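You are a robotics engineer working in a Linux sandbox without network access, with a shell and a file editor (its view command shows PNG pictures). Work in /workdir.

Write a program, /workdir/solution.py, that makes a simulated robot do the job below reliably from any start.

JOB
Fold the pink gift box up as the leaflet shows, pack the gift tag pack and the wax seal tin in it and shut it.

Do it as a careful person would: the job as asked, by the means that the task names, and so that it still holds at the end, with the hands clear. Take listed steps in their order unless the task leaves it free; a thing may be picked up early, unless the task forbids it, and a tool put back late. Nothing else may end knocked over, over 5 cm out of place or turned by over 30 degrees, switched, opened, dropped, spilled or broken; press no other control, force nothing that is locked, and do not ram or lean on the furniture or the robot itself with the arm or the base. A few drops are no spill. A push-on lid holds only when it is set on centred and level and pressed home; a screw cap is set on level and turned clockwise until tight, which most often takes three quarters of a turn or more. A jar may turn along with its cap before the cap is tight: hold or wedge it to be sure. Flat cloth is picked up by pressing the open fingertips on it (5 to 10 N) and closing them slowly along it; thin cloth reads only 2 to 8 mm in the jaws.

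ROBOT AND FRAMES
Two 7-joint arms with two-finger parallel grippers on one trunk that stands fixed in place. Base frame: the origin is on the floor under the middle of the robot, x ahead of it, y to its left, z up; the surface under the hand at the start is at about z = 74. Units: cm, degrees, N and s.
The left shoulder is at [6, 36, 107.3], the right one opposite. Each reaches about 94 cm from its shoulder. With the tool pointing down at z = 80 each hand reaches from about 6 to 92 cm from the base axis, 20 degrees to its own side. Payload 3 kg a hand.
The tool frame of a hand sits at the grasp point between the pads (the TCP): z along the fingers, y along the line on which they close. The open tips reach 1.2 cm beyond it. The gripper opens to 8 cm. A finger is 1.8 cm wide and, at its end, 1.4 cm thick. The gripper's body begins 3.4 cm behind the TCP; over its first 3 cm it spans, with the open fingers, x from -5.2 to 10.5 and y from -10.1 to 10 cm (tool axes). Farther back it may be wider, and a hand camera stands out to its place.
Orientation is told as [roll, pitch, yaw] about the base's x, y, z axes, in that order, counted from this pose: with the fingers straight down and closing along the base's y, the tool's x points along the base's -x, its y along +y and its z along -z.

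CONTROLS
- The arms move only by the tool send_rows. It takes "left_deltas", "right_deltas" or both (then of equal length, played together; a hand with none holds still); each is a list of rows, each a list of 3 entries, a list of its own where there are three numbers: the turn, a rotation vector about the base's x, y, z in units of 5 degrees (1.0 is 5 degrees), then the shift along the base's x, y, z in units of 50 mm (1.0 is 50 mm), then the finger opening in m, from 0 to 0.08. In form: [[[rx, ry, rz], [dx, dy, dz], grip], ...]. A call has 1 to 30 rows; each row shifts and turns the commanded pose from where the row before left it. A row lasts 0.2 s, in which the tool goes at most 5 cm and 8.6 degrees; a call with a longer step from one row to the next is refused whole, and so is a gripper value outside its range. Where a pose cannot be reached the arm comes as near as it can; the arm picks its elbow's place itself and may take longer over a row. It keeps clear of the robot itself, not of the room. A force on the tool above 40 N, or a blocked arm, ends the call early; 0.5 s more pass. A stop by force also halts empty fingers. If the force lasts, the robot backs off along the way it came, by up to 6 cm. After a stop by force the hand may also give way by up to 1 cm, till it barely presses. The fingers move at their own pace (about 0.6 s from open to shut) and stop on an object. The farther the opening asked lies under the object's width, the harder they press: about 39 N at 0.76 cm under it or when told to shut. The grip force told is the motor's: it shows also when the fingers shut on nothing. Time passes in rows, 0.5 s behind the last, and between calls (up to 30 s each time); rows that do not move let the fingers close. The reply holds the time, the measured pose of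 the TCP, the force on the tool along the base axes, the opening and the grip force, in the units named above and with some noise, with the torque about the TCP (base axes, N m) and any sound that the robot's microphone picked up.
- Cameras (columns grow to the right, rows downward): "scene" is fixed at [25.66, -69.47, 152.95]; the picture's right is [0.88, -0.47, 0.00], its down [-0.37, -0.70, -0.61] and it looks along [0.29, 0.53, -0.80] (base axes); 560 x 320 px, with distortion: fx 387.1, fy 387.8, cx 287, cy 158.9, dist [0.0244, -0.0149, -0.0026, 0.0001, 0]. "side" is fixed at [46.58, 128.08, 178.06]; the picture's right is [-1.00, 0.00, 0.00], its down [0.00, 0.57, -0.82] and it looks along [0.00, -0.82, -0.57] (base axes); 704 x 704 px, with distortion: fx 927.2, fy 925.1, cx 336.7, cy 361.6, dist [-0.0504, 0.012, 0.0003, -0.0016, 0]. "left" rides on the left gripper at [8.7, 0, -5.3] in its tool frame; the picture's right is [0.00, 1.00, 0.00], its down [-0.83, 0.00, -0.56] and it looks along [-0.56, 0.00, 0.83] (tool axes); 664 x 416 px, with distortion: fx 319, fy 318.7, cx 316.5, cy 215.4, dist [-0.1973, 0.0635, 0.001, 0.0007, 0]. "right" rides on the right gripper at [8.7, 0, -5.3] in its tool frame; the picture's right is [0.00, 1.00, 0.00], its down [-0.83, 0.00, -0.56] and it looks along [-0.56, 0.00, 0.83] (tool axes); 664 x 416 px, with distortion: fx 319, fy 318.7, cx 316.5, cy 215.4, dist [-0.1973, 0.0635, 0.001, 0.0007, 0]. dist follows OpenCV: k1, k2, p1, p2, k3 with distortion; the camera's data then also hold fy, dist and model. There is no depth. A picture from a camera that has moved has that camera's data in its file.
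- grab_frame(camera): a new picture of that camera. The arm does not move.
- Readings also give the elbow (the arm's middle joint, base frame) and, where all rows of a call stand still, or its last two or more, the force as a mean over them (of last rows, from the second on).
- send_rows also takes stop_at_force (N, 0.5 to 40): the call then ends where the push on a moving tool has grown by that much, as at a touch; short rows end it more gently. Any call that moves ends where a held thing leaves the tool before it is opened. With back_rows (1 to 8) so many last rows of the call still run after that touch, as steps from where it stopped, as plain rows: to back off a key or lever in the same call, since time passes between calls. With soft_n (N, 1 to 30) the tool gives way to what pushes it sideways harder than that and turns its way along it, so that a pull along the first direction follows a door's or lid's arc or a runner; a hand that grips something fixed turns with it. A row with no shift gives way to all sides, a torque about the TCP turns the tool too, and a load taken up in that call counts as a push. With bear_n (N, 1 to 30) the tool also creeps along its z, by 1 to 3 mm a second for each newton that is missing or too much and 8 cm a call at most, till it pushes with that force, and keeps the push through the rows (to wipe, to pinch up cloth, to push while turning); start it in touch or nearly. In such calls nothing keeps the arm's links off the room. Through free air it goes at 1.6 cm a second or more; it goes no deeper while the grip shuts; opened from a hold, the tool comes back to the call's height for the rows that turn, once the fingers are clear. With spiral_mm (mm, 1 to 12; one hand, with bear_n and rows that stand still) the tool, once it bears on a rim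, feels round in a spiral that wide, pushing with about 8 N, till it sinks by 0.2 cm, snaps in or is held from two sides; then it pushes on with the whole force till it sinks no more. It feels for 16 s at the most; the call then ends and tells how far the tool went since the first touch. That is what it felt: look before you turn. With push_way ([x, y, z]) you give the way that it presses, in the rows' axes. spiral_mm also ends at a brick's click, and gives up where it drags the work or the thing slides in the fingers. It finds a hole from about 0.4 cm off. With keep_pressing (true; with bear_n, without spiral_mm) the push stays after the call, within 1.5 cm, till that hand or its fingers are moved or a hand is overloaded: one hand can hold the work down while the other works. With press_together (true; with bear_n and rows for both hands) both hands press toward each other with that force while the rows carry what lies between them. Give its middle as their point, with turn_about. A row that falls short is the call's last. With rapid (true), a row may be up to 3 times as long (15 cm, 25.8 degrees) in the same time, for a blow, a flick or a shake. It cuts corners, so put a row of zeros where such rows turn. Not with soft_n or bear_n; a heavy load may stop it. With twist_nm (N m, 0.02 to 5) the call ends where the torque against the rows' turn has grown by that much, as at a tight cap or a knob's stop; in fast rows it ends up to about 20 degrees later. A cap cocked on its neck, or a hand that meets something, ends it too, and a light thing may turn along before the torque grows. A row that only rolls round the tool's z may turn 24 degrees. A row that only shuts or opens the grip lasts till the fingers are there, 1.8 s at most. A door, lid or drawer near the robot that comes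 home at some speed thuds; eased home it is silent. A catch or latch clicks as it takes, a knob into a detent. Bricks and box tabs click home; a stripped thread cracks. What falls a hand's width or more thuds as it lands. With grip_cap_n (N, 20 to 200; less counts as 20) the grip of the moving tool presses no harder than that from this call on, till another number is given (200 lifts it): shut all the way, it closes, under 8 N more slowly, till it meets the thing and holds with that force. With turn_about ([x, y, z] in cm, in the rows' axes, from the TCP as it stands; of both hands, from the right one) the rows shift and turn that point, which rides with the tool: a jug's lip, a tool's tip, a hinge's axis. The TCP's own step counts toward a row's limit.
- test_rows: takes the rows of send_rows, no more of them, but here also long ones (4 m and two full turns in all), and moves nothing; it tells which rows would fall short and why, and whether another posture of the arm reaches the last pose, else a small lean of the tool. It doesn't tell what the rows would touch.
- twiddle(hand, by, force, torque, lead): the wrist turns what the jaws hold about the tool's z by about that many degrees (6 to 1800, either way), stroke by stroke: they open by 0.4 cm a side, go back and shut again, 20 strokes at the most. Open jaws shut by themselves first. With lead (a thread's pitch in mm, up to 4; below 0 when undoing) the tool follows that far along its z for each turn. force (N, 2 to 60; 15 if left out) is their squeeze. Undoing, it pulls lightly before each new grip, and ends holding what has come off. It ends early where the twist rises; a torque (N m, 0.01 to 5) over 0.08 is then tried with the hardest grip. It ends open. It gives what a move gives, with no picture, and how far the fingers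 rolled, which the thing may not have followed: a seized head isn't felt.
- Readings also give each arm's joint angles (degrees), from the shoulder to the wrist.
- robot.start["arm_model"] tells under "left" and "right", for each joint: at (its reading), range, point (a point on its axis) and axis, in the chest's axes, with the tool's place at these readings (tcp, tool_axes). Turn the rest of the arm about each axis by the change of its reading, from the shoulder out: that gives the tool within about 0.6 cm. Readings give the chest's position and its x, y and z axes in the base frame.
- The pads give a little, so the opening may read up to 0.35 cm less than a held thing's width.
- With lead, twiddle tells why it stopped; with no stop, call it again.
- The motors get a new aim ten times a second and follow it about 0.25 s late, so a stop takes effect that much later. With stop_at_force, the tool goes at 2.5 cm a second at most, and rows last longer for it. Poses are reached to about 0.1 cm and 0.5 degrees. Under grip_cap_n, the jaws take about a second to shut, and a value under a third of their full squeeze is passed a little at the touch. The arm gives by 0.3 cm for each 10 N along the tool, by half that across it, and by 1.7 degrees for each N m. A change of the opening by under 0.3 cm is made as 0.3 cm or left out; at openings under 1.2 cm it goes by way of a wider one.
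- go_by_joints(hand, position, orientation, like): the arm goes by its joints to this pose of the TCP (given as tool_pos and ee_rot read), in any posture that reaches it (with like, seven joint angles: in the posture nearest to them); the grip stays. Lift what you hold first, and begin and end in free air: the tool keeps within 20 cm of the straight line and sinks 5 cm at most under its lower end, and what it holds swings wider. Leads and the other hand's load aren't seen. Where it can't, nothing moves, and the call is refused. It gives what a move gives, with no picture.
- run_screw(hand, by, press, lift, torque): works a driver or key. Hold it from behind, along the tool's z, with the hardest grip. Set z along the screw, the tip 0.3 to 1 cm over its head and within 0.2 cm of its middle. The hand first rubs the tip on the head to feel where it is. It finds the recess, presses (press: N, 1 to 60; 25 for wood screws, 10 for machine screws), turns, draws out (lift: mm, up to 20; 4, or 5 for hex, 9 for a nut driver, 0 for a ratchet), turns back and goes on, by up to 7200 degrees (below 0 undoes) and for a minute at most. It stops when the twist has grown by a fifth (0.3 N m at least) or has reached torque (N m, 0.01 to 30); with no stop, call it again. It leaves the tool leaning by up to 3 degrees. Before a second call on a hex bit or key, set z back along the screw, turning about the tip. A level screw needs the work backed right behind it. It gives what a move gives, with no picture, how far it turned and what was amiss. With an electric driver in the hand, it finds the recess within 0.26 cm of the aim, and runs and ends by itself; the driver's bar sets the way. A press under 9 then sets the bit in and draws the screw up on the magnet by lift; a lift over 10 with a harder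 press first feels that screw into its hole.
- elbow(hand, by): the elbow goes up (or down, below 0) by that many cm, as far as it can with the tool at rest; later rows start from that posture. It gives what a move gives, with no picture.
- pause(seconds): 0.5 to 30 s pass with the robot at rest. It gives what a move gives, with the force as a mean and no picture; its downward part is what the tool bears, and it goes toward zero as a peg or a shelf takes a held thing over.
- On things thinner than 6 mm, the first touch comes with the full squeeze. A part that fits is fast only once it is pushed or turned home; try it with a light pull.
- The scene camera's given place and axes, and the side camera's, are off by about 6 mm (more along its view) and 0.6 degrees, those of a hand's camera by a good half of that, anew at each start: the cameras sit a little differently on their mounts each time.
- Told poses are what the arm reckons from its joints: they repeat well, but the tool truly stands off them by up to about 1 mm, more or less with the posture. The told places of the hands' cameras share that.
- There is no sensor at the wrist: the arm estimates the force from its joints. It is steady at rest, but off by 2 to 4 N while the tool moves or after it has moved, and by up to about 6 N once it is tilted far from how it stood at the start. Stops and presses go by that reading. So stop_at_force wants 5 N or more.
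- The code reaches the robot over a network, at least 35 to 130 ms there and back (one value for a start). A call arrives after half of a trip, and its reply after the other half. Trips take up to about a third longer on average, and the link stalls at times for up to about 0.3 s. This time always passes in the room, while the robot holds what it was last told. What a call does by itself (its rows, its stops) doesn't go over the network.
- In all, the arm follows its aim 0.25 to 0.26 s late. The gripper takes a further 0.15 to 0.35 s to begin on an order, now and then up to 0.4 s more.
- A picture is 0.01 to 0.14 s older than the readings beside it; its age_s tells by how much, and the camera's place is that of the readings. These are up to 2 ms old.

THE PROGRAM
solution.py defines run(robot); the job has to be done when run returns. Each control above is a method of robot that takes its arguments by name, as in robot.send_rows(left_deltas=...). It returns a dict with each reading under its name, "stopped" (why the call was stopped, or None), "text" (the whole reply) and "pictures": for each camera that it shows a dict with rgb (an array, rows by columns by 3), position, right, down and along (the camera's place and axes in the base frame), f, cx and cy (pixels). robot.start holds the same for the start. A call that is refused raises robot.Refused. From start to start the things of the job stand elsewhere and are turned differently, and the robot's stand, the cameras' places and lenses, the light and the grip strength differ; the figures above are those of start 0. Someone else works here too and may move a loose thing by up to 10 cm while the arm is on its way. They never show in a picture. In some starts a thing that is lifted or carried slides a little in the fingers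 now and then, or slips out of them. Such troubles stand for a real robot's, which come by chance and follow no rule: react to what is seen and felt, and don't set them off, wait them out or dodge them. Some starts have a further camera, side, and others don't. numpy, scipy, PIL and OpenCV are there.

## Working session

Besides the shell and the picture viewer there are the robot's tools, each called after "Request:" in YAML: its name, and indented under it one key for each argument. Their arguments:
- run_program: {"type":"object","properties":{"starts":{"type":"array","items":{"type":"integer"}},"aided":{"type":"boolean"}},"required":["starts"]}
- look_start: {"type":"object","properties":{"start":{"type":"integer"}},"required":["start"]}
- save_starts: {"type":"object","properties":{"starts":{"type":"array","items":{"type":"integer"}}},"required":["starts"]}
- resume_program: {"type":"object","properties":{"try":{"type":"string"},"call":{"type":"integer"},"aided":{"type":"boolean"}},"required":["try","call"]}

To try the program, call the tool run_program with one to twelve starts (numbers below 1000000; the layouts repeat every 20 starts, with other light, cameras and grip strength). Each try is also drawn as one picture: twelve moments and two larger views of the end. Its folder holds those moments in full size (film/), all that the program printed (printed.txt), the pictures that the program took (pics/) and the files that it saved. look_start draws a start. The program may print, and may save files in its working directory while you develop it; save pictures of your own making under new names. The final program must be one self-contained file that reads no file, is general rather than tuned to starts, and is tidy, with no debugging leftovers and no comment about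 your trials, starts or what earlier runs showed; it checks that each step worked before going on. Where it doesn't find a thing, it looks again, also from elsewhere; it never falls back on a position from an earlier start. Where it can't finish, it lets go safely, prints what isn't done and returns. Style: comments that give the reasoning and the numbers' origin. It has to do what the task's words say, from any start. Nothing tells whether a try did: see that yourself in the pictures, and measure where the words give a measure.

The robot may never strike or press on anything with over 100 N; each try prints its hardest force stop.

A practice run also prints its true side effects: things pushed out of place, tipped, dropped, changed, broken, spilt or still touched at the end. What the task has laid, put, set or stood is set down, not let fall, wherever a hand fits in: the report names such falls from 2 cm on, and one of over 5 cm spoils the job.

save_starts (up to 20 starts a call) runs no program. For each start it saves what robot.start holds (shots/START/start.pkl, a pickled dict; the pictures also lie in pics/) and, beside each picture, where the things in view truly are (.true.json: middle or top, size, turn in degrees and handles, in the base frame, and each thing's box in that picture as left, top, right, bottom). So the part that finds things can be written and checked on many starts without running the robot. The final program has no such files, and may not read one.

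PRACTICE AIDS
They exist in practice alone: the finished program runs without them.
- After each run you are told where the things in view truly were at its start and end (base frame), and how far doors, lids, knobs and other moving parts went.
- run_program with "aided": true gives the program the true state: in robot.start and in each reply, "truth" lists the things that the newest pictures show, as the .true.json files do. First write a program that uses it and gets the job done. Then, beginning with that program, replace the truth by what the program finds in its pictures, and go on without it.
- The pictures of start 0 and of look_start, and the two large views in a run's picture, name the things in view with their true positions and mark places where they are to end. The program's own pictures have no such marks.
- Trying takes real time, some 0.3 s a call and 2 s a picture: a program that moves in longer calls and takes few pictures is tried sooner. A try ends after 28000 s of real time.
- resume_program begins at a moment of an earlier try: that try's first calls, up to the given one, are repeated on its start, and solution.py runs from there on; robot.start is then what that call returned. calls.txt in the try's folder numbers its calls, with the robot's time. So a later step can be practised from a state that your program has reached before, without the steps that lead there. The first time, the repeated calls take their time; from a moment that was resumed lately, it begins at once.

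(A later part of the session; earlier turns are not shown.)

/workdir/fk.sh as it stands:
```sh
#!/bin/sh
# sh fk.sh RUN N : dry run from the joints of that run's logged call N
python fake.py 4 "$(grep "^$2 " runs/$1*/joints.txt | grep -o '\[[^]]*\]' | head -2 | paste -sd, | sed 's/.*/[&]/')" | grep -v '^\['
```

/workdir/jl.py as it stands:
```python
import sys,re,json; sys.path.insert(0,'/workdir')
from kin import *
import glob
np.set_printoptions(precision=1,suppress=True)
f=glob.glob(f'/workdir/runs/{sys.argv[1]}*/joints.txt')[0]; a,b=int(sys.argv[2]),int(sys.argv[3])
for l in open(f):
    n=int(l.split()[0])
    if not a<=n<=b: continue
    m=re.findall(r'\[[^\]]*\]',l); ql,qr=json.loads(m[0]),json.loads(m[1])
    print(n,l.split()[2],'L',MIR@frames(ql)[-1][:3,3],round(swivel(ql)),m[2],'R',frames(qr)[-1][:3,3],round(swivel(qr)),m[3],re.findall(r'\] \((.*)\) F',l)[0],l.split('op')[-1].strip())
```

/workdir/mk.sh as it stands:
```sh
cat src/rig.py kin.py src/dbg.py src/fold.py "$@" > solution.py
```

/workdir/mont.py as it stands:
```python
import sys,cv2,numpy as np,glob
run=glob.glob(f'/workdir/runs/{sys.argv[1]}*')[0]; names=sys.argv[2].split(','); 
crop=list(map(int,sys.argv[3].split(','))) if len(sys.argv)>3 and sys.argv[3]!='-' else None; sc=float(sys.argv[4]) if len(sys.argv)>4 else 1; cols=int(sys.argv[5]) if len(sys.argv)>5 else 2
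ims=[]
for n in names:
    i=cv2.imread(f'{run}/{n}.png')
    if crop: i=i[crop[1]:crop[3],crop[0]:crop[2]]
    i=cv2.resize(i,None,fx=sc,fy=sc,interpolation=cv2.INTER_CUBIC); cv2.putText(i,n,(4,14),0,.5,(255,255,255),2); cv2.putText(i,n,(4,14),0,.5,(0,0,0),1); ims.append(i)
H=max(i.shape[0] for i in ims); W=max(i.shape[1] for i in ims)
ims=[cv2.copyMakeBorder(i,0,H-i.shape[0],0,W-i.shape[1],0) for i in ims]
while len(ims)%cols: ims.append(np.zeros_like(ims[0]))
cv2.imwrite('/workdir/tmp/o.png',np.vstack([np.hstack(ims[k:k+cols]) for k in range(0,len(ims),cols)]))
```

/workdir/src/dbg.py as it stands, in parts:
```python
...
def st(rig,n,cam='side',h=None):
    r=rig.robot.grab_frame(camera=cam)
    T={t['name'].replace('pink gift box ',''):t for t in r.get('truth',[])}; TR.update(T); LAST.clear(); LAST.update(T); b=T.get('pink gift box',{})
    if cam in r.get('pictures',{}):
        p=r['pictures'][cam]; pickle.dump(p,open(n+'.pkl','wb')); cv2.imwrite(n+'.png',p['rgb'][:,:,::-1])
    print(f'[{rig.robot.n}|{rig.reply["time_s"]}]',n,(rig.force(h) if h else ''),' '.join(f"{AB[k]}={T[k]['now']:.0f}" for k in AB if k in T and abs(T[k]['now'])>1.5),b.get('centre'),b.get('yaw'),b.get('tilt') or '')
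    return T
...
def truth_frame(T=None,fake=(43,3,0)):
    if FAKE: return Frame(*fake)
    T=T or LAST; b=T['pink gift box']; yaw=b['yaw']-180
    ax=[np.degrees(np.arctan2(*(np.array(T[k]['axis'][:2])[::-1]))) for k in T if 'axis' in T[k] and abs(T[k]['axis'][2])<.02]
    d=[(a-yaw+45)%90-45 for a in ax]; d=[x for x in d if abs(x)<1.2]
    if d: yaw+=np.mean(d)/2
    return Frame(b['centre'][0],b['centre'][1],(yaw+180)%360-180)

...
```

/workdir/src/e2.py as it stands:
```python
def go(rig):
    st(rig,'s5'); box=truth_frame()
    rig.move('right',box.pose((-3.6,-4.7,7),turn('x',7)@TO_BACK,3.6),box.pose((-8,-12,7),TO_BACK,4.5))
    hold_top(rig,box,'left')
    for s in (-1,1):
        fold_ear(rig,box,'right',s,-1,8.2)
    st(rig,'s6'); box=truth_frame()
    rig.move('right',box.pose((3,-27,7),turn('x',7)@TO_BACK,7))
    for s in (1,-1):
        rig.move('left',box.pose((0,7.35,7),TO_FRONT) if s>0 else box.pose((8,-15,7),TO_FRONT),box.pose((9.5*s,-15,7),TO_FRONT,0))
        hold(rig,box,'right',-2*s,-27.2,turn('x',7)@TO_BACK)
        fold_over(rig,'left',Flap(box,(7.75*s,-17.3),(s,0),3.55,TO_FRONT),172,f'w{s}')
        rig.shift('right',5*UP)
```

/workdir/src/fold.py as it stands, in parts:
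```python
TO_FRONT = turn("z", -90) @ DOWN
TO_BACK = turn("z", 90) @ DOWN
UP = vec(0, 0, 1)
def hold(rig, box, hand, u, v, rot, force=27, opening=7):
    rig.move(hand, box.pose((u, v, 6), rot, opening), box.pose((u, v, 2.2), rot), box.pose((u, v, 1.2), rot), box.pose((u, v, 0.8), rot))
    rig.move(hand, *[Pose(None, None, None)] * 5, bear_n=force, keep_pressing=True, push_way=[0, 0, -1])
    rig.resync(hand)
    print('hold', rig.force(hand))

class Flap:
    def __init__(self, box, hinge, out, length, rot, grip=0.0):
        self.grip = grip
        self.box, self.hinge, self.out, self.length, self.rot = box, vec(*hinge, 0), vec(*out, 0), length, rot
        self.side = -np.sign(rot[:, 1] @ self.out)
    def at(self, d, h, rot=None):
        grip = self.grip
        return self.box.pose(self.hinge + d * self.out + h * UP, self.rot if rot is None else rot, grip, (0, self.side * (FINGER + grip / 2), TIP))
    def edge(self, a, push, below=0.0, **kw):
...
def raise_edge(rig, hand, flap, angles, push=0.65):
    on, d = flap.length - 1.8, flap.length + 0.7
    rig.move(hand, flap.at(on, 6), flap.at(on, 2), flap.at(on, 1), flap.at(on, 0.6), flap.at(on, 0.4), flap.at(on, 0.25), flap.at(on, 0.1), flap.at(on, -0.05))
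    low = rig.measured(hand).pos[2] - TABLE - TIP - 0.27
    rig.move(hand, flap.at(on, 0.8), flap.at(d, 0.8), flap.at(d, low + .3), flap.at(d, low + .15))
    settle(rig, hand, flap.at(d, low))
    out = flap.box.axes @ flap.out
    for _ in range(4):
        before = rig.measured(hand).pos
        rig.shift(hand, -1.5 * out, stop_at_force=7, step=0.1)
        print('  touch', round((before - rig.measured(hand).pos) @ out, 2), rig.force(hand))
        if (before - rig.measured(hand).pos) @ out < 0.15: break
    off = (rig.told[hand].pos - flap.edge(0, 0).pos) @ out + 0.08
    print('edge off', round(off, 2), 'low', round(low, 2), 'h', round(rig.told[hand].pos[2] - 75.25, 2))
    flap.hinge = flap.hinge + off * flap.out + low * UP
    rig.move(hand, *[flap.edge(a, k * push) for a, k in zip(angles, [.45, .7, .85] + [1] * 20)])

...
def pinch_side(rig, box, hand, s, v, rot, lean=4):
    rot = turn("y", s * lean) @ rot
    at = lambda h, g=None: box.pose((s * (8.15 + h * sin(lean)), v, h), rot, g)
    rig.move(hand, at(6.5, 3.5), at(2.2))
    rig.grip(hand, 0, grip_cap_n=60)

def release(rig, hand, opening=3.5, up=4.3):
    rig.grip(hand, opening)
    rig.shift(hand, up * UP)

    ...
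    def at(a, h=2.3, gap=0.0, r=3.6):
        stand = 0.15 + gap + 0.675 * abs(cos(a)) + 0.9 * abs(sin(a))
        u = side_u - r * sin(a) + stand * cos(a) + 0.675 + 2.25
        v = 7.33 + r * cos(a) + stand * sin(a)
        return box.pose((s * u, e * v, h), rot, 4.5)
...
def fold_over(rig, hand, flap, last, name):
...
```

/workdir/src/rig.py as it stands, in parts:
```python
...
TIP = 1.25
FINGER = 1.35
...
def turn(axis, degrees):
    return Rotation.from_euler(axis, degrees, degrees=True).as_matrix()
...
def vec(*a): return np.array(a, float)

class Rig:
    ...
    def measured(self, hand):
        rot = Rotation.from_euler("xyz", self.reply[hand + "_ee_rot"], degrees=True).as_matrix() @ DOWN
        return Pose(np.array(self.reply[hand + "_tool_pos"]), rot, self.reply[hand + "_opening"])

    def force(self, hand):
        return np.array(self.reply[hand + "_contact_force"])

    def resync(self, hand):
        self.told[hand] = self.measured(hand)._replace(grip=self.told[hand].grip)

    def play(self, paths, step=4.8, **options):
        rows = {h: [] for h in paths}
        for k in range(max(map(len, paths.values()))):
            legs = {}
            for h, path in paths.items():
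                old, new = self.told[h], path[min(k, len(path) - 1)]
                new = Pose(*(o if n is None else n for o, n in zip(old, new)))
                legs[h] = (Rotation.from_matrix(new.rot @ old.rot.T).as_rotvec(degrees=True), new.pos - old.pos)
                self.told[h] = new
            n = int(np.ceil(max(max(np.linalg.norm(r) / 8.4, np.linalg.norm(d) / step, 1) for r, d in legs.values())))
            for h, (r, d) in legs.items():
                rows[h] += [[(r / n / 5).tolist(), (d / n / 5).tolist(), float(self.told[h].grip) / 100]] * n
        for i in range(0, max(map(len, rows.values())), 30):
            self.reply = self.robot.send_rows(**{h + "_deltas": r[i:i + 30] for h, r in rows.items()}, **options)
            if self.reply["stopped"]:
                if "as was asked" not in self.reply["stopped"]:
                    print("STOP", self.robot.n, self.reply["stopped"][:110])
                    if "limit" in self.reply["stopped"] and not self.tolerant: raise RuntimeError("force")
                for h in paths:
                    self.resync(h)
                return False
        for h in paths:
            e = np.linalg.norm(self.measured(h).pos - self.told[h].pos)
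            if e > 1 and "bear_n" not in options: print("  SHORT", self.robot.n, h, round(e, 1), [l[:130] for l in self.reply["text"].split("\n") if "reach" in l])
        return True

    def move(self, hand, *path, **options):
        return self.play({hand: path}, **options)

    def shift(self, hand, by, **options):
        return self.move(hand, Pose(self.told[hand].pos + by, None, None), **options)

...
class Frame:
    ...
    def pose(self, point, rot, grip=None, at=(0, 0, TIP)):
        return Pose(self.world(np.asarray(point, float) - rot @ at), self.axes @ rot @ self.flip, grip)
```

```bash
cd /workdir; sed -i "s/box.pose((-3.6,-4.7,7),turn('x',7)@TO_BACK,3.6)/box.pose((-3.6,-5,1.5),turn('x',7)@TO_BACK,3.6),box.pose((-3.6,-9,4),turn('x',7)@TO_BACK,3.6),box.pose((-3.6,-11,7),turn('x',7)@TO_BACK,3.6)/" src/e2.py; sh mk.sh src/e2.py
```

```text
(no output)
```

Request:
resume_program:
  try: "040_start4"
  call: 156
  aided: true

```text
start 4: the program ran to its end; ended at 288 s after 51 calls; force stops 0; side effects: none; picture: runs/041_start4/film.png
truly, at the start (base frame, cm): pink gift box middle [47.8, -7.8, 74.1], turned -180.0 degrees; gift tag pack middle [37.2, 15.1, 74.8], turned -24.0 degrees; pink gift box inside top [47.8, -8.0, 74.3], turned -180.0 degrees; wax seal tin middle [51.5, 15.2, 74.8], turned -75.0 degrees; pink gift box back wall middle [47.8, -17.6, 74.1], turned to -0.0 degrees (shut 90.0, open 0.0); pink gift box lid middle [47.9, -26.9, 74.1], turned to 0.0 degrees (shut 90.0, open 0.0); pink gift box left back ear middle [58.1, -17.5, 74.1], turned to 0.0 degrees (shut 90.0, open 0.0); pink gift box left lid wing middle [57.2, -27.1, 74.1], turned to 0.0 degrees (shut 90.0, open 0.0); pink gift box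 right back ear middle [37.5, -17.6, 74.1], turned to 0.0 degrees (shut 90.0, open 0.0); pink gift box right lid wing middle [38.6, -27.3, 74.1], turned to 0.0 degrees (shut 90.0, open 0.0); pink gift box lid flap middle [48.0, -35.8, 74.1], turned to 0.0 degrees (shut 90.0, open 0.0); pink gift box left side middle [58.1, -7.7, 74.1], turned to 0.0 degrees (shut 90.0, open 0.0); pink gift box right side middle [37.4, -7.9, 74.1], turned to 0.0 degrees (shut 90.0, open 0.0); pink gift box front wall middle [47.7, 2.0, 74.1], turned to -0.0 degrees (shut 90.0, open 0.0); pink gift box left front ear middle [58.0, 2.3, 74.1], turned to -0.0 degrees (shut 90.0, open 0.0); pink gift box wall top middle [47.7, 4.5, 74.1], turned to -0.0 degrees (shut 90.0, open 0.0)
truly, at the end (base frame, cm): pink gift box middle [43.7, 3.0, 74.1], turned 176.0 degrees; gift tag pack middle [44.0, 40.0, 74.8], turned 90.0 degrees; pink gift box inside top [43.6, 2.9, 74.3], turned 176.0 degrees; wax seal tin middle [55.0, 38.0, 74.8], turned -75.0 degrees; pink gift box lid flap middle [41.8, -24.9, 74.1], turned to 0.1 degrees (shut 90.0, open 0.0); pink gift box right lid wing middle [33.1, -15.7, 74.2], turned to -0.0 degrees (shut 90.0, open 0.0); pink gift box lid middle [42.4, -16.0, 74.2], turned to -0.3 degrees (shut 90.0, open 0.0); pink gift box left lid wing middle [51.7, -16.9, 74.2], turned to 0.1 degrees (shut 90.0, open 0.0); pink gift box right back ear middle [37.5, -4.1, 76.3], turned to 84.8 degrees (shut 90.0, open 0.0); pink gift box back wall middle [43.0, -6.8, 74.2], turned to 0.2 degrees (shut 90.0, open 0.0); pink gift box right side middle [35.5, 3.6, 76.3], turned to 89.9 degrees (shut 90.0, open 0.0); pink gift box left back ear middle [48.9, -4.6, 76.3],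 turned to 90.3 degrees (shut 90.0, open 0.0); pink gift box right front ear middle [38.7, 10.7, 76.3], turned to 89.6 degrees (shut 90.0, open 0.0); pink gift box left side middle [51.8, 2.5, 76.3], turned to 88.6 degrees (shut 90.0, open 0.0); pink gift box inner wall middle [44.1, 10.0, 76.5], turned to 99.3 degrees (shut 90.0, open 0.0); pink gift box wall top middle [44.1, 10.4, 78.5], turned to 79.6 degrees (shut 90.0, open 0.0)
truly, parts that move: pink gift box back wall turns from 90 (shut) to 0 (open) degrees: -0 at the start, -1.6 to 0.4 on the way, 0.2 at the end; pink gift box lid turns from 90 (shut) to 0 (open) degrees: 0 at the start, -3.3 to 0.1 on the way, -0.3 at the end; pink gift box left back ear turns from 90 (shut) to 0 (open) degrees: 0 at the start, -18.4 to 159.3 on the way, 90.3 at the end; pink gift box left lid wing turns from 90 (shut) to 0 (open) degrees: 0 at the start, -0.2 to 0.1 on the way, 0.1 at the end; pink gift box right back ear turns from 90 (shut) to 0 (open) degrees: 0 at the start, -26.2 to 150 on the way, 84.8 at the end; pink gift box right lid wing turns from 90 (shut) to 0 (open) degrees: 0 at the start, -0.1 to 12 on the way, -0 at the end; pink gift box lid flap turns from 90 (shut) to 0 (open) degrees: 0 at the start, -0.1 to 8.2 on the way, 0.1 at the end; pink gift box left side turns from 90 (shut) to 0 (open) degrees: 0 at the start, 0 to 88.7 on the way, 88.6 at the end
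[1|203.1] s5  Ls=89 Rs=89 Rfe=90 FW=89 WT=80 IW=99 Lbe=-18 Rbe=-26 [43.2, 2.9, 74.1] 179.0 
  SHORT 2 right 1.0 []
hold [ 0.3  2.6 20.1]
  SHORT 7 right 1.0 []
[9|219.0] ear-1-1 [-3.  -2.3  1.4] Ls=89 Rs=90 Lfe=91 Rfe=91 FW=91 WT=80 IW=99 Lbe=-18 Rbe=150 [43.1, 3.1, 74.1] 177.0 
[16|231.0] ear1-1 [ 0.8 -1.6  1.4] Ls=89 Rs=90 Lfe=91 FW=91 WT=80 IW=99 Lbe=159 Rbe=85 [43.1, 3.1, 74.1] 177.0 
[19|233.9] s6  Ls=89 Rs=90 Lfe=91 FW=91 WT=80 IW=99 Lbe=90 Rbe=85 [43.1, 3.1, 74.1] 177.0 
hold [ 1.2 -3.3 27.5]
  touch -0.01 [0.2 0.2 0.8]
edge off 0.88 low -0.04 h -0.04
[29|249.0] w1a [ 1.1  0.  -2. ] Ls=89 Rs=90 Lfe=90 WT=80 IW=99 Lbe=90 Rbe=85 [43.2, 3.0, 74.2] 177.0 
[32|257.0] w1b [ 0.2 -1.5  0.2] Ls=89 Rs=90 Lfe=90 WT=80 IW=99 Lbe=90 Rbe=85 [43.2, 3.0, 74.2] 177.0 
[34|258.7] w1c [ 1.  -1.3 -0.5] Ls=89 Rs=90 Lfe=90 WT=80 IW=99 Lbe=90 Rbe=85 [43.2, 3.0, 74.2] 177.0 
hold [-3.2 -1.3 26.7]
  touch 1.06 [0.4 0.1 0. ]
  touch 0.02 [ 0.8 -0.1  0.7]
edge off -0.21 low -0.01 h 0.02
[45|276.8] w-1a [-9.8  1.  -3. ] Ls=89 Rs=90 FW=89 WT=80 IW=99 Lbe=90 Rbe=85 BW=-2 LID=-3 Rw=12 FL=8 [43.7, 2.9, 77.1] 176.0 4
[48|284.8] w-1b [-0.7 -1.5 -0.2] Ls=89 Rs=90 FW=89 WT=80 IW=99 Lbe=90 Rbe=85 [43.7, 3.1, 74.2] 176.0 
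[50|286.6] w-1c [ 0.7 -1.9 -1.6] Ls=89 Rs=90 FW=89 WT=80 IW=99 Lbe=90 Rbe=85 [43.7, 3.1, 74.2] 176.0
```

```bash
cd /workdir; python jl.py 041 2 8; python jl.py 041 20 37 | cut -c1-200; python mont.py 041 w1a,w-1a - 1 2
```

```text
2 205.2 L [43.8 10.4 79.5] 43 [1.0, -0.6, -1.6] R [35.  -9.2 81.3] 22 [2.3, 1.3, -1.5] 7.2, (8, 13), (8, 0) 2.94 4.45
3 208.9 L [43.3 10.4 80.4] 51 [0.9, 1.1, 0.7] R [35.  -9.1 81.3] 22 [1.0, 0.8, -1.1] 10.6, (8, 14), (8, 14) 0.0 4.45
4 210.5 L [43.4 10.2 79.9] 51 [0.3, 2.6, 20.1] R [35.  -9.2 81.3] 22 [1.0, 1.0, -1.4] 10.6, (8, 14), (8, 14) 0.0 4.45
5 211.8 L [43.4 10.3 79.9] 51 [-0.5, 2.1, 20.3] R [28.1 -6.  76.6] 23 [-1.5, -1.0, 1.8] 10.5, (8, 6), (8, 15) 0.0 4.45
6 215.2 L [43.3 10.2 79.9] 51 [-0.1, 1.7, 19.8] R [35.6 -2.2 76.6] 27 [-1.4, -1.0, 0.7] 4.9, (8, 14), (8, 7) 0.0 4.48
7 216.4 L [43.4 10.3 79.9] 51 [0.2, 1.6, 19.4] R [35.4 -2.2 76.6] 27 [-3.3, -2.2, 1.2] 4.9, (8, 14), (8, 7) 0.0 1.85
8 219.0 L [43.4 10.3 79.9] 51 [0.4, 1.8, 19.3] R [35.4 -2.2 76.6] 27 [-3.0, -2.3, 1.4] 4.9, (8, 14), (8, 7) 0.0 1.85
20 235.5 L [43.3 10.2 79.9] 51 [1.6, 1.8, 19.2] R [ 44.6 -24.3  81.3] 23 [-0.8, 1.2, 0.5] 24.0, (8, 14), (8, 14) 0.0 6.97
21 237.5 L [ 51.8 -12.2  81.4] 56 [1.0, 0.2, -1.3] R [ 44.6 -24.3  81.3] 23 [-1.3, 0.0, -0.4] 4.1, (8, 14), (8, 14) 0.0 6.97
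22 239.1 L [ 51.8 -12.3  81.6] 56 [0.7, -0.3, -1.1] R [ 39.6 -24.3  75.6] 20 [0.3, -3.2, 19.2] 6.3, (8, 14), (8, 7) 0.0 7.0
23 240.7 L [ 51.8 -12.3  81.6] 56 [0.8, -0.1, -1.0] R [ 39.7 -24.3  75.6] 20 [1.2, -3.3, 27.5] 6.3, (8, 14), (8, 7) 0.0 7.0
24 242.9 L [ 53.1 -14.6  75.5] 57 [-4.3, 7.5, 19.8] R [ 39.7 -24.3  75.5] 20 [2.5, -3.2, 26.3] 4.0, (8, 6), (8, 14) 0.0 7.0
25 244.3 L [ 55.7 -14.7  75.2] 57 [-5.4, 6.3, 13.2] R [ 39.7 -24.3  75.5] 20 [2.5, -2.9, 26.9] 5.7, (8, 6), (8, 14) 0.0 7.0
26 245.1 L [ 55.6 -14.7  75.2] 57 [-6.2, 7.2, 15.6] R [ 39.7 -24.3  75.5] 20 [2.7, -3.1, 26.7] 5.7, (8, 6), (8, 14) 0.0 7.0
27 246.7 L [ 55.6 -14.6  75.2] 57 [0.2, 0.2, 0.8] R [ 39.7 -24.3  75.5] 20 [1.8, -2.9, 27.9] 5.7, (8, 6), (8, 14) 0.0 7.0
28 249.0 L [ 54.5 -14.9  77.3] 56 [1.1, 0.0, -2.0] R [ 39.7 -24.3  75.5] 20 [1.9, -2.8, 27.2] 4.8, (8, 6), (8, 14) 0.0 7.0
30 253.4 L [ 49.7 -14.6  75.8] 56 [0.4, -1.5, 0.3] R [ 39.7 -24.3  75.5] 20 [1.6, -2.7, 28.3] 2.5, (8, 6), (8, 14) 0.0 6.97
31 257.0 L [ 49.7 -14.6  75.8] 56 [0.2, -1.5, 0.2] R [ 39.7 -24.3  75.5] 20 [1.7, -2.7, 27.6] 2.5, (8, 6), (8, 14) 0.0 6.97
33 258.7 L [ 54.6 -14.8  81.2] 56 [1.0, -1.3, -0.5] R [ 39.7 -24.3  75.5] 20 [0.6, -3.0, 29.8] 5.6, (8, 14), (8, 7) 0.0 6.97
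35 259.8 L [ 54.6 -14.9  81.2] 56 [0.9, -1.1, -0.1] R [ 39.6 -24.4  79.8] 19 [0.8, -0.8, 0.6] 4.9, (8, 6), (8, 14) 0.0 6.97
36 261.6 L [ 32.9 -11.5  82.2] 52 [1.3, 0.0, -0.6] R [ 39.7 -24.3  79.9] 19 [0.3, -0.5, 0.0] 4.9, (8, 14), (8, 6) 0.0 6.97
37 263.0 L [ 32.8 -11.5  82.2] 52 [0.5, -1.1, -0.2] R [ 43.8 -24.4  75.6] 22 [-1.1, -0.9, 9.7] 6.3, (8, 14), (8, 13) 0.0 6.92
```

View /workdir/tmp/o.png

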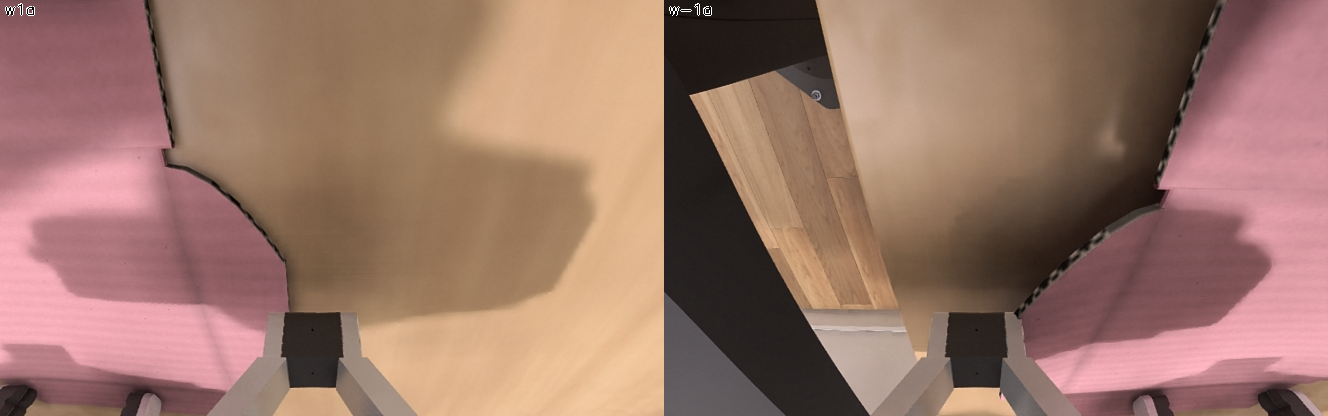

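```bash
cd /workdir; python - <<'EOF'
s=open('src/fold.py').read()
s+='''
def let_go(rig, hand, up=4.5):
    rig.shift(hand, up * UP)
    rig.resync(hand)
'''
s=s.replace('''flap.at(on, 0.8), flap.at(d, 0.8), flap.at(d, low + .3), flap.at(d, low + .15))''','''flap.at(on, 0.8), flap.at(d + .3, 0.8), flap.at(d + .3, low + .3), flap.at(d, low + .15))''')
s=s.replace('''        if (before - rig.measured(hand).pos) @ out < 0.15: break''','''        if (before - rig.measured(hand).pos) @ out < 0.15 and _: break''')
open('src/fold.py','w').write(s)
s=open('src/rig.py').read()
s=s.replace("if e > 1 and","if e > .5 and np.linalg.norm(self.force(h)) < 8 and")
open('src/rig.py','w').write(s)
EOF
sed -n 172,176p runs/041_start4/calls.txt
cat > src/e2.py <<'EOF'
def go(rig):
    st(rig,'s6'); box=truth_frame()
    let_go(rig,'left',3)
    rig.move('right',box.pose((9,-24.3,7),TO_BACK,0))
    rig.move('left',box.pose((0,-16,7),turn('x',-7)@TO_FRONT,7))
    hold(rig,box,'left',0,-16,turn('x',-7)@TO_FRONT)
    for s in (1,-1):
        rig.move('right',box.pose((9.5,-27,6.5),TO_BACK),box.pose((9.5*s,-27,6.5),TO_BACK,0))
        fold_over(rig,'right',Flap(box,(7.75*s,-24.2),(s,0),3.55,TO_BACK),172,f'w{s}')
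    rig.move('right',box.pose((-9.5,-27,6.5),TO_BACK),box.pose((4,-28,6.5),TO_BACK,0))
EOF
sh mk.sh src/e2.py; sh fk.sh 041 18
```

```text
172 231.1 s grab_frame
173 232.3 s send_rows
174 233.9 s send_rows
175 234.0 s grab_frame
176 235.5 s send_rows
      call 4 ['left'] gap (0.7, (8, 0), (8, 14)) ikerr 0.00
      call 5 ['left'] gap (0.8, (8, 14), (8, 6)) ikerr 0.02
      call 6 ['left'] gap (1.9, (7, 2), (8, 14)) ikerr 0.00
hold [0 0 0]
      call 8 ['right'] gap (1.3, (8, 0), (8, 14)) ikerr 0.00
      call 9 ['right'] gap (1.3, (8, 0), (8, 14)) ikerr 0.02
      call 11 ['right'] gap (2.2, (8, 0), (8, 15)) ikerr 0.00
  touch 0.8 [0 0 0]
  touch 0.0 [0 0 0]
edge off -0.02 low -0.32 h -0.32
      call 13 ['right'] gap (1.6, (8, 14), (8, 6)) ikerr 0.00
      call 15 ['right'] gap (0.6, (8, 0), (8, 14)) ikerr 0.02
      call 18 ['right'] gap (0.7, (8, 14), (8, 6)) ikerr 0.00
      call 20 ['right'] gap (1.2, (8, 15), (8, 14)) ikerr 0.01
      call 21 ['right'] gap (1.3, (8, 6), (8, 14)) ikerr 0.01
      call 22 ['right'] gap (1.3, (8, 6), (8, 14)) ikerr 0.00
      call 24 ['right'] gap (2.2, (8, 6), (8, 15)) ikerr 0.00
  touch 0.8 [0 0 0]
  touch 0.0 [0 0 0]
edge off -0.02 low -0.32 h -0.32
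      call 26 ['right'] gap (1.6, (8, 14), (8, 0)) ikerr 0.01
      call 28 ['right'] gap (0.6, (8, 14), (8, 0)) ikerr 0.02
      call 31 ['right'] gap (0.7, (8, 14), (8, 0)) ikerr 0.00
      call 33 ['right'] gap (1.8, (8, 15), (8, 14)) ikerr 0.00
time 48.40000000000009
```

```bash
cd /workdir; python - <<'EOF'
s=open('src/fold.py').read()
s=s.replace('''        self.side = -np.sign(rot[:, 1] @ self.out)
''','''        self.corner = vec(0, 0, TIP) - np.round(self.out @ rot) * (0.9, FINGER + grip / 2, 0)
''').replace('''grip, (0, self.side * (FINGER + grip / 2), TIP))''','''grip, self.corner)''')
open('src/fold.py','w').write(s)
EOF
cat >> src/e2.py <<'EOF'
    fold_over(rig,'right',Flap(box,(4,-26.25),(0,-1),3.6,TO_BACK),130,'fl')
EOF
sh mk.sh src/e2.py; sh fk.sh 041 18 | tail -8
```

```text
      call 31 ['right'] gap (0.7, (8, 14), (8, 0)) ikerr 0.00
      call 33 ['right'] gap (1.8, (8, 15), (8, 14)) ikerr 0.00
  touch 0.8 [0 0 0]
  touch 0.0 [0 0 0]
edge off -0.02 low -0.32 h -0.32
      call 41 ['right'] gap (0.5, (8, 14), (8, 14)) ikerr 0.02
      call 44 ['right'] gap (0.7, (8, 14), (8, 14)) ikerr 0.01
time 66.40000000000023
```

Request:
resume_program:
  try: "041_start4"
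  call: 174
  aided: true

```text
start 4: the program ran to its end; ended at 275 s after 27 calls; force stops 1, the hardest at 40 N; side effects: gift box lid is still touched; picture: runs/042_start4/film.png
truly, at the start (base frame, cm): pink gift box middle [47.8, -7.8, 74.1], turned -180.0 degrees; gift tag pack middle [37.2, 15.1, 74.8], turned -24.0 degrees; pink gift box inside top [47.8, -8.0, 74.3], turned -180.0 degrees; wax seal tin middle [51.5, 15.2, 74.8], turned -75.0 degrees; pink gift box back wall middle [47.8, -17.6, 74.1], turned to -0.0 degrees (shut 90.0, open 0.0); pink gift box lid middle [47.9, -26.9, 74.1], turned to 0.0 degrees (shut 90.0, open 0.0); pink gift box left back ear middle [58.1, -17.5, 74.1], turned to 0.0 degrees (shut 90.0, open 0.0); pink gift box left lid wing middle [57.2, -27.1, 74.1], turned to 0.0 degrees (shut 90.0, open 0.0); pink gift box right back ear middle [37.5, -17.6, 74.1], turned to 0.0 degrees (shut 90.0, open 0.0); pink gift box right lid wing middle [38.6, -27.3, 74.1], turned to 0.0 degrees (shut 90.0, open 0.0); pink gift box lid flap middle [48.0, -35.8, 74.1], turned to 0.0 degrees (shut 90.0, open 0.0); pink gift box left side middle [58.1, -7.7, 74.1], turned to 0.0 degrees (shut 90.0, open 0.0); pink gift box right side middle [37.4, -7.9, 74.1], turned to 0.0 degrees (shut 90.0, open 0.0); pink gift box front wall middle [47.7, 2.0, 74.1], turned to -0.0 degrees (shut 90.0, open 0.0); pink gift box left front ear middle [58.0, 2.3, 74.1], turned to -0.0 degrees (shut 90.0, open 0.0); pink gift box wall top middle [47.7, 4.5, 74.1], turned to -0.0 degrees (shut 90.0, open 0.0)
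truly, at the end (base frame, cm): pink gift box middle [43.2, 3.0, 74.2], turned 177.0 degrees; gift tag pack middle [44.0, 40.0, 74.8], turned 90.0 degrees; pink gift box inside top [43.2, 2.8, 74.3], turned 177.0 degrees; wax seal tin middle [55.0, 38.0, 74.8], turned -75.0 degrees; pink gift box lid middle [42.2, -16.1, 74.1], turned to 0.0 degrees (shut 90.0, open 0.0); pink gift box right lid wing middle [32.8, -15.9, 74.1], turned to 0.0 degrees (shut 90.0, open 0.0); pink gift box back wall middle [42.7, -6.9, 74.1], turned to -0.0 degrees (shut 90.0, open 0.0); pink gift box left lid wing middle [50.0, -16.9, 75.8], turned to 84.8 degrees (shut 90.0, open 0.0); pink gift box left back ear middle [48.6, -4.7, 76.3], turned to 90.4 degrees (shut 90.0, open 0.0); pink gift box lid flap middle [41.7, -25.0, 74.2], turned to 0.3 degrees (shut 90.0, open 0.0); pink gift box right side middle [35.1, 3.4, 76.3], turned to 89.9 degrees (shut 90.0, open 0.0); pink gift box left side middle [51.4, 2.5, 76.3], turned to 88.7 degrees (shut 90.0, open 0.0); pink gift box inner wall middle [43.6, 9.9, 76.5], turned to 99.3 degrees (shut 90.0, open 0.0); pink gift box wall top middle [43.6, 10.3, 78.5], turned to 79.6 degrees (shut 90.0, open 0.0); pink gift box front wall middle [43.6, 10.6, 76.3], turned to 89.4 degrees (shut 90.0, open 0.0); iron type holder middle [69.0, 9.0, 75.0], turned -90.0 degrees
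truly, parts that move: pink gift box back wall turns from 90 (shut) to 0 (open) degrees: -0 at the start, -0.2 to 0.4 on the way, -0 at the end; pink gift box lid turns from 90 (shut) to 0 (open) degrees: 0 at the start, -0.2 to 0.2 on the way, 0 at the end; pink gift box left back ear turns from 90 (shut) to 0 (open) degrees: 0 at the start, -18.4 to 159.3 on the way, 90.4 at the end; pink gift box left lid wing turns from 90 (shut) to 0 (open) degrees: 0 at the start, 0 to 147.5 on the way, 84.8 at the end; pink gift box right back ear turns from 90 (shut) to 0 (open) degrees: 0 at the start, -26.2 to 150 on the way, 84.8 at the end; pink gift box right lid wing turns from 90 (shut) to 0 (open) degrees: 0 at the start, -0.1 to 0.2 on the way, 0 at the end; pink gift box lid flap turns from 90 (shut) to 0 (open) degrees: 0 at the start, 0 to 0.3 on the way, 0.3 at the end; pink gift box left side turns from 90 (shut) to 0 (open) degrees: 0 at the start, 0 to 88.7 on the way, 88.7 at the end
[1|233.9] s6  Ls=89 Rs=90 Rfe=90 FW=91 WT=80 IW=99 Lbe=90 Rbe=85 [43.1, 3.1, 74.1] 177.0 
  SHORT 2 left 0.8 []
hold [-2.3  8.  27.2]
  touch 0.79 [ 2.4 -0.6 -0.5]
  touch 0.04 [ 3.1 -0.6  0.1]
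edge off -0.08 low -0.03 h 0.01
[15|254.0] w1a [ 7.1 -4.2 -0.1] Ls=89 Rs=90 FW=89 WT=80 IW=99 Lbe=90 Rbe=85 Lw=35 [43.2, 2.9, 74.2] 177.0 
[18|262.1] w1b [ 3.  -2.2 22.5] Ls=89 Rs=90 FW=89 WT=80 IW=99 Lbe=90 Rbe=85 Lw=148 [43.2, 2.9, 74.2] 177.0 
[20|263.8] w1c [-0.4 -0.7 -2.4] Ls=89 Rs=90 FW=89 WT=80 IW=99 Lbe=90 Rbe=85 Lw=85 [43.2, 2.9, 74.2] 177.0 
  touch 0.04 [1.5 0.  2.7]
STOP 26 stopped in row 3 (right hand): the force on the tool passed its limit at 40 N (the readings are from after the
force
[27|275.4] end  Ls=89 Rs=90 FW=89 WT=80 IW=99 Lbe=90 Rbe=85 Lw=85 [43.2, 3.0, 74.2] 177.0
```

```bash
cd /workdir; python jl.py 042 4 27 | cut -c1-200; python mont.py 042 w1a,w1b - 1 2; grep -n "" runs/042_start4/printed.txt | tail -3
```

```text
4 237.9 L [ 42.2 -12.7  82.3] 56 [0.0, 1.8, -1.1] R [ 50.8 -21.6  82.2] 24 [-0.8, -0.4, -0.2] 0.7, (8, 0), (8, 14) 6.97 0.0
5 239.3 L [ 42.2 -12.7  76.2] 56 [0.4, -0.6, 0.2] R [ 50.8 -21.6  82.2] 24 [-0.8, 0.2, -0.4] 1.8, (7, 2), (8, 14) 6.97 0.0
6 240.9 L [ 42.2 -12.7  75.5] 56 [-2.3, 8.0, 27.2] R [ 50.8 -21.6  82.2] 24 [-0.7, 0.1, -0.6] 1.8, (7, 2), (8, 14) 6.94 0.0
7 241.9 L [ 42.2 -12.7  75.5] 56 [-2.6, 7.6, 26.4] R [ 51.2 -24.3  81.7] 24 [-2.3, -1.4, -0.7] 4.5, (8, 7), (8, 14) 6.94 0.0
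8 244.2 L [ 42.3 -12.7  75.5] 56 [-2.1, 7.5, 26.9] R [ 52.7 -21.6  75.5] 27 [0.6, -2.9, 9.6] 1.2, (8, 14), (8, 6) 6.94 0.0
9 245.6 L [ 42.3 -12.7  75.6] 56 [-2.4, 7.5, 26.8] R [ 55.2 -21.7  75.3] 28 [-1.2, -1.8, 0.6] 2.8, (8, 14), (8, 6) 6.94 0.0
10 246.4 L [ 42.4 -12.7  75.6] 56 [-2.1, 7.5, 27.0] R [ 55.2 -21.7  75.2] 28 [-0.5, -1.7, 0.9] 2.7, (8, 14), (8, 6) 6.94 0.0
11 247.2 L [ 42.3 -12.7  75.5] 56 [-1.9, 7.4, 26.9] R [ 55.2 -21.7  75.2] 28 [-1.3, -1.5, 2.5] 2.7, (8, 14), (8, 6) 6.97 0.0
12 250.0 L [ 42.3 -12.7  75.5] 56 [-2.2, 7.4, 27.0] R [ 54.4 -21.6  75.2] 27 [2.4, -0.6, -0.5] 2.1, (8, 0), (8, 14) 6.97 0.0
13 251.6 L [ 42.3 -12.7  75.5] 56 [-2.1, 7.0, 26.8] R [ 54.4 -21.7  75.2] 27 [3.1, -0.6, 0.1] 2.1, (8, 0), (8, 14) 6.97 0.0
14 254.0 L [ 42.2 -12.9  75.6] 56 [-3.7, 5.9, 26.6] R [ 53.6 -21.8  77.2] 26 [7.1, -4.2, -0.1] 1.9, (8, 0), (8, 14) 6.97 0.0
16 258.3 L [ 42.1 -12.9  75.6] 56 [-2.0, 3.5, 25.4] R [ 48.8 -21.4  76.6] 24 [2.6, -2.4, 23.1] 0.4, (8, 0), (8, 14) 6.97 0.0
17 262.1 L [ 42.2 -12.9  75.6] 56 [-2.1, 3.6, 25.2] R [ 48.7 -21.3  76.5] 24 [3.0, -2.2, 22.5] 0.4, (8, 0), (8, 14) 6.97 0.0
19 263.8 L [ 42.2 -12.8  75.5] 56 [-3.0, 3.7, 25.9] R [ 53.3 -21.7  81.1] 26 [-0.4, -0.7, -2.4] 2.4, (8, 7), (8, 14) 6.94 0.0
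21 266.8 L [ 42.2 -12.8  75.5] 56 [-3.2, 4.3, 27.8] R [ 32.3 -23.3  81.6] 7 [0.3, -2.3, 0.5] 4.3, (8, 13), (8, 14) 6.94 0.0
22 270.5 L [ 42.2 -12.9  75.6] 56 [-2.9, 2.9, 26.4] R [ 31.2 -20.5  75.5] -6 [-0.8, -0.3, 14.3] 0.7, (5, 7), (5, 7) 6.94 0.0
23 271.9 L [ 42.2 -12.9  75.6] 56 [-3.2, 2.8, 26.3] R [ 28.6 -20.3  75.3] -9 [-0.1, -0.1, -0.9] 1.6, (5, 7), (5, 7) 6.94 0.0
24 272.7 L [ 42.2 -12.9  75.6] 56 [-3.2, 3.7, 26.2] R [ 28.7 -20.3  75.2] -11 [0.7, 0.1, 0.4] 1.5, (5, 7), (5, 7) 6.94 0.0
25 274.0 L [ 42.1 -12.9  75.6] 56 [-3.5, 3.2, 26.8] R [ 28.7 -20.3  75.2] -12 [1.5, 0.0, 2.7] 1.4, (5, 7), (5, 7) 6.94 0.0
26 275.4 L [ 42.1 -12.8  75.6] 56 [0.4, 1.4, 3.7] R [ 28.8 -20.4  75.2] -14 [-0.2, -1.4, -1.2] 1.5, (5, 7), (5, 7) 6.97 0.98
11:STOP 26 stopped in row 3 (right hand): the force on the tool passed its limit at 40 N (the readings are from after the
12:force
13:[27|275.4] end  Ls=89 Rs=90 FW=89 WT=80 IW=99 Lbe=90 Rbe=85 Lw=85 [43.2, 3.0, 74.2] 177.0 
```

View /workdir/tmp/o.png

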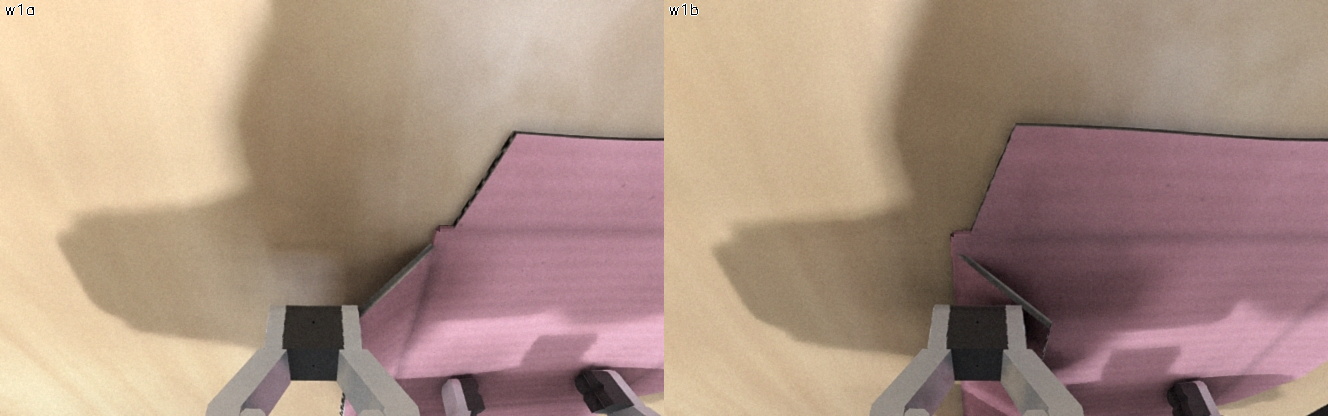

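```bash
cd /workdir; cat > src/e2.py <<'EOF'
def go(rig):
    st(rig,'s6'); box=truth_frame(fake=(43.1,3.1,-3))
    let_go(rig,'left',3)
    rig.move('right',box.pose((9,-14,7),TO_BACK,0))
    pinch_side(rig,box,'left',1,3,TO_FRONT,0)
    box=Frame(44,19,0)
    rig.move('left',box.pose((8.15,3,2.2),TO_FRONT),step=2); release(rig,'left')
    st(rig,'s7'); box=truth_frame(fake=(44,19,0))
    rig.move('right',box.pose((9.5,-27,6.5),TO_BACK))
    rig.move('left',box.pose((0,-16,7),turn('x',-7)@TO_FRONT,3))
    hold(rig,box,'left',0,-16,turn('x',-7)@TO_FRONT,opening=3)
    for s in (1,-1):
        rig.move('right',box.pose((9.5,-27,6.5),TO_BACK),box.pose((9.5*s,-27,6.5),TO_BACK,0))
        fold_over(rig,'right',Flap(box,(7.75*s,-24.2),(s,0),3.55,TO_BACK),170,f'w{s}')
    rig.move('right',box.pose((-9.5,-27,6.5),TO_BACK),box.pose((4,-28,6.5),TO_BACK,0))
    fold_over(rig,'right',Flap(box,(4,-26.25),(0,-1),3.6,TO_BACK),130,'fl')
EOF
sh mk.sh src/e2.py; sh fk.sh 041 18 | grep gap
```

```text
      call 15 ['right'] gap (1.3, (8, 0), (8, 14)) ikerr 0.02
      call 16 ['right'] gap (1.3, (8, 0), (8, 14)) ikerr 0.01
      call 18 ['right'] gap (2.2, (8, 0), (8, 15)) ikerr 0.00
      call 20 ['right'] gap (1.6, (8, 14), (8, 6)) ikerr 0.00
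      call 22 ['right'] gap (0.6, (8, 0), (8, 14)) ikerr 0.02
      call 25 ['right'] gap (0.7, (8, 14), (8, 6)) ikerr 0.02
      call 27 ['right'] gap (1.2, (8, 15), (8, 14)) ikerr 0.00
      call 28 ['right'] gap (1.3, (8, 6), (8, 14)) ikerr 0.01
      call 29 ['right'] gap (1.3, (8, 6), (8, 14)) ikerr 0.00
      call 31 ['right'] gap (2.2, (8, 6), (8, 15)) ikerr 0.00
      call 33 ['right'] gap (1.6, (8, 14), (8, 0)) ikerr 0.00
      call 35 ['right'] gap (0.6, (8, 14), (8, 0)) ikerr 0.02
      call 38 ['right'] gap (0.7, (8, 14), (8, 0)) ikerr 0.01
      call 40 ['right'] gap (1.8, (8, 15), (8, 14)) ikerr 0.00
      call 48 ['right'] gap (0.5, (8, 14), (8, 14)) ikerr 0.02
      call 51 ['right'] gap (0.7, (8, 14), (8, 14)) ikerr 0.01
```

Request:
resume_program:
  try: "041_start4"
  call: 174
  aided: true

```text
start 4: the program ran to its end; ended at 280 s after 32 calls; force stops 1, the hardest at 40 N; side effects: gift box lid is still touched; picture: runs/043_start4/film.png
truly, at the start (base frame, cm): pink gift box middle [47.8, -7.8, 74.1], turned -180.0 degrees; gift tag pack middle [37.2, 15.1, 74.8], turned -24.0 degrees; pink gift box inside top [47.8, -8.0, 74.3], turned -180.0 degrees; wax seal tin middle [51.5, 15.2, 74.8], turned -75.0 degrees; pink gift box back wall middle [47.8, -17.6, 74.1], turned to -0.0 degrees (shut 90.0, open 0.0); pink gift box lid middle [47.9, -26.9, 74.1], turned to 0.0 degrees (shut 90.0, open 0.0); pink gift box left back ear middle [58.1, -17.5, 74.1], turned to 0.0 degrees (shut 90.0, open 0.0); pink gift box left lid wing middle [57.2, -27.1, 74.1], turned to 0.0 degrees (shut 90.0, open 0.0); pink gift box right back ear middle [37.5, -17.6, 74.1], turned to 0.0 degrees (shut 90.0, open 0.0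); pink gift box right lid wing middle [38.6, -27.3, 74.1], turned to 0.0 degrees (shut 90.0, open 0.0); pink gift box lid flap middle [48.0, -35.8, 74.1], turned to 0.0 degrees (shut 90.0, open 0.0); pink gift box left side middle [58.1, -7.7, 74.1], turned to 0.0 degrees (shut 90.0, open 0.0); pink gift box right side middle [37.4, -7.9, 74.1], turned to 0.0 degrees (shut 90.0, open 0.0); pink gift box front wall middle [47.7, 2.0, 74.1], turned to -0.0 degrees (shut 90.0, open 0.0); pink gift box left front ear middle [58.0, 2.3, 74.1], turned to -0.0 degrees (shut 90.0, open 0.0); pink gift box wall top middle [47.7, 4.5, 74.1], turned to -0.0 degrees (shut 90.0, open 0.0)
truly, at the end (base frame, cm): pink gift box middle [44.2, 19.0, 74.2], turned -179.0 degrees; gift tag pack middle [44.0, 40.0, 74.8], turned 90.0 degrees; pink gift box inside top [44.2, 18.8, 74.3], turned -179.0 degrees; wax seal tin middle [55.0, 38.0, 74.8], turned -75.0 degrees; pink gift box lid middle [44.4, -0.2, 74.1], turned to 0.0 degrees (shut 90.0, open 0.0); pink gift box right lid wing middle [35.1, -0.6, 74.1], turned to -0.0 degrees (shut 90.0, open 0.0); pink gift box back wall middle [44.3, 9.1, 74.2], turned to -0.0 degrees (shut 90.0, open 0.0); pink gift box left lid wing middle [52.0, -0.3, 75.8], turned to 94.4 degrees (shut 90.0, open 0.0); pink gift box right back ear middle [38.5, 11.3, 76.3], turned to 84.8 degrees (shut 90.0, open 0.0); pink gift box left back ear middle [50.0, 11.8, 76.3], turned to 90.3 degrees (shut 90.0, open 0.0); pink gift box lid flap middle [44.6, -9.0, 74.2], turned to 0.1 degrees (shut 90.0, open 0.0); pink gift box right side middle [36.0, 18.8, 76.3], turned to 89.9 degrees (shut 90.0, open 0.0); pink gift box left side middle [52.3,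 19.1, 76.3], turned to 89.4 degrees (shut 90.0, open 0.0); pink gift box inner wall middle [44.0, 25.9, 76.5], turned to 99.3 degrees (shut 90.0, open 0.0); pink gift box wall top middle [44.0, 26.3, 78.5], turned to 79.6 degrees (shut 90.0, open 0.0); pink gift box front wall middle [44.0, 26.6, 76.3], turned to 89.4 degrees (shut 90.0, open 0.0)
truly, parts that move: pink gift box back wall turns from 90 (shut) to 0 (open) degrees: -0 at the start, -0.2 to -0 on the way, -0 at the end; pink gift box lid turns from 90 (shut) to 0 (open) degrees: 0 at the start, 0 to 0.2 on the way, 0 at the end; pink gift box left back ear turns from 90 (shut) to 0 (open) degrees: 0 at the start, 0 to 90.5 on the way, 90.3 at the end; pink gift box left lid wing turns from 90 (shut) to 0 (open) degrees: 0 at the start, 0 to 164.9 on the way, 94.4 at the end; pink gift box right back ear turns from 90 (shut) to 0 (open) degrees: 0 at the start, 0 to 84.9 on the way, 84.8 at the end; pink gift box right lid wing turns from 90 (shut) to 0 (open) degrees: 0 at the start, -0.1 to 0.3 on the way, -0 at the end; pink gift box lid flap turns from 90 (shut) to 0 (open) degrees: 0 at the start, 0 to 0.1 on the way, 0.1 at the end; pink gift box left side turns from 90 (shut) to 0 (open) degrees: 0 at the start, 0 to 89.5 on the way, 89.4 at the end
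[1|233.9] s6  Ls=89 Rs=90 Lfe=91 Rfe=90 FW=91 WT=80 IW=99 Lbe=90 Rbe=85 [43.1, 3.1, 74.1] 177.0 
  SHORT 2 left 0.7 []
[9|243.6] s7  Ls=90 Rs=90 Lfe=90 Rfe=90 FW=89 WT=80 IW=99 Lbe=90 [43.9, 19.0, 74.2] -180.0 
hold [-2.   5.4 26.3]
  touch 0.75 [ 1.3  0.2 -0.7]
  touch 0.04 [ 1.4  0.1 -0.8]
edge off -0.05 low -0.02 h 0.04
[21|261.7] w1a [ 7.3 -1.9 -2.7] Ls=89 Rs=90 WT=80 IW=99 Lbe=90 Rbe=85 Lw=35 [44.0, 18.8, 74.2] 180.0 
[24|269.6] w1b [-0.9 -1.3  6.2] Ls=89 Rs=90 WT=80 IW=99 Lbe=90 Rbe=85 Lw=165 [44.0, 18.8, 74.2] 180.0 
[26|271.4] w1c [ 0.  -0.3 -0.4] Ls=89 Rs=90 WT=80 IW=99 Lbe=90 Rbe=85 Lw=94 [44.0, 18.8, 74.2] 180.0 
STOP 31 stopped in row 9 (right hand): the force on the tool passed its limit at 40 N (the readings are from after the
force
[32|280.0] end  Ls=89 Rs=90 FW=89 WT=80 IW=99 Lbe=90 Rbe=85 Lw=94 [44.2, 19.0, 74.2] -179.0
```

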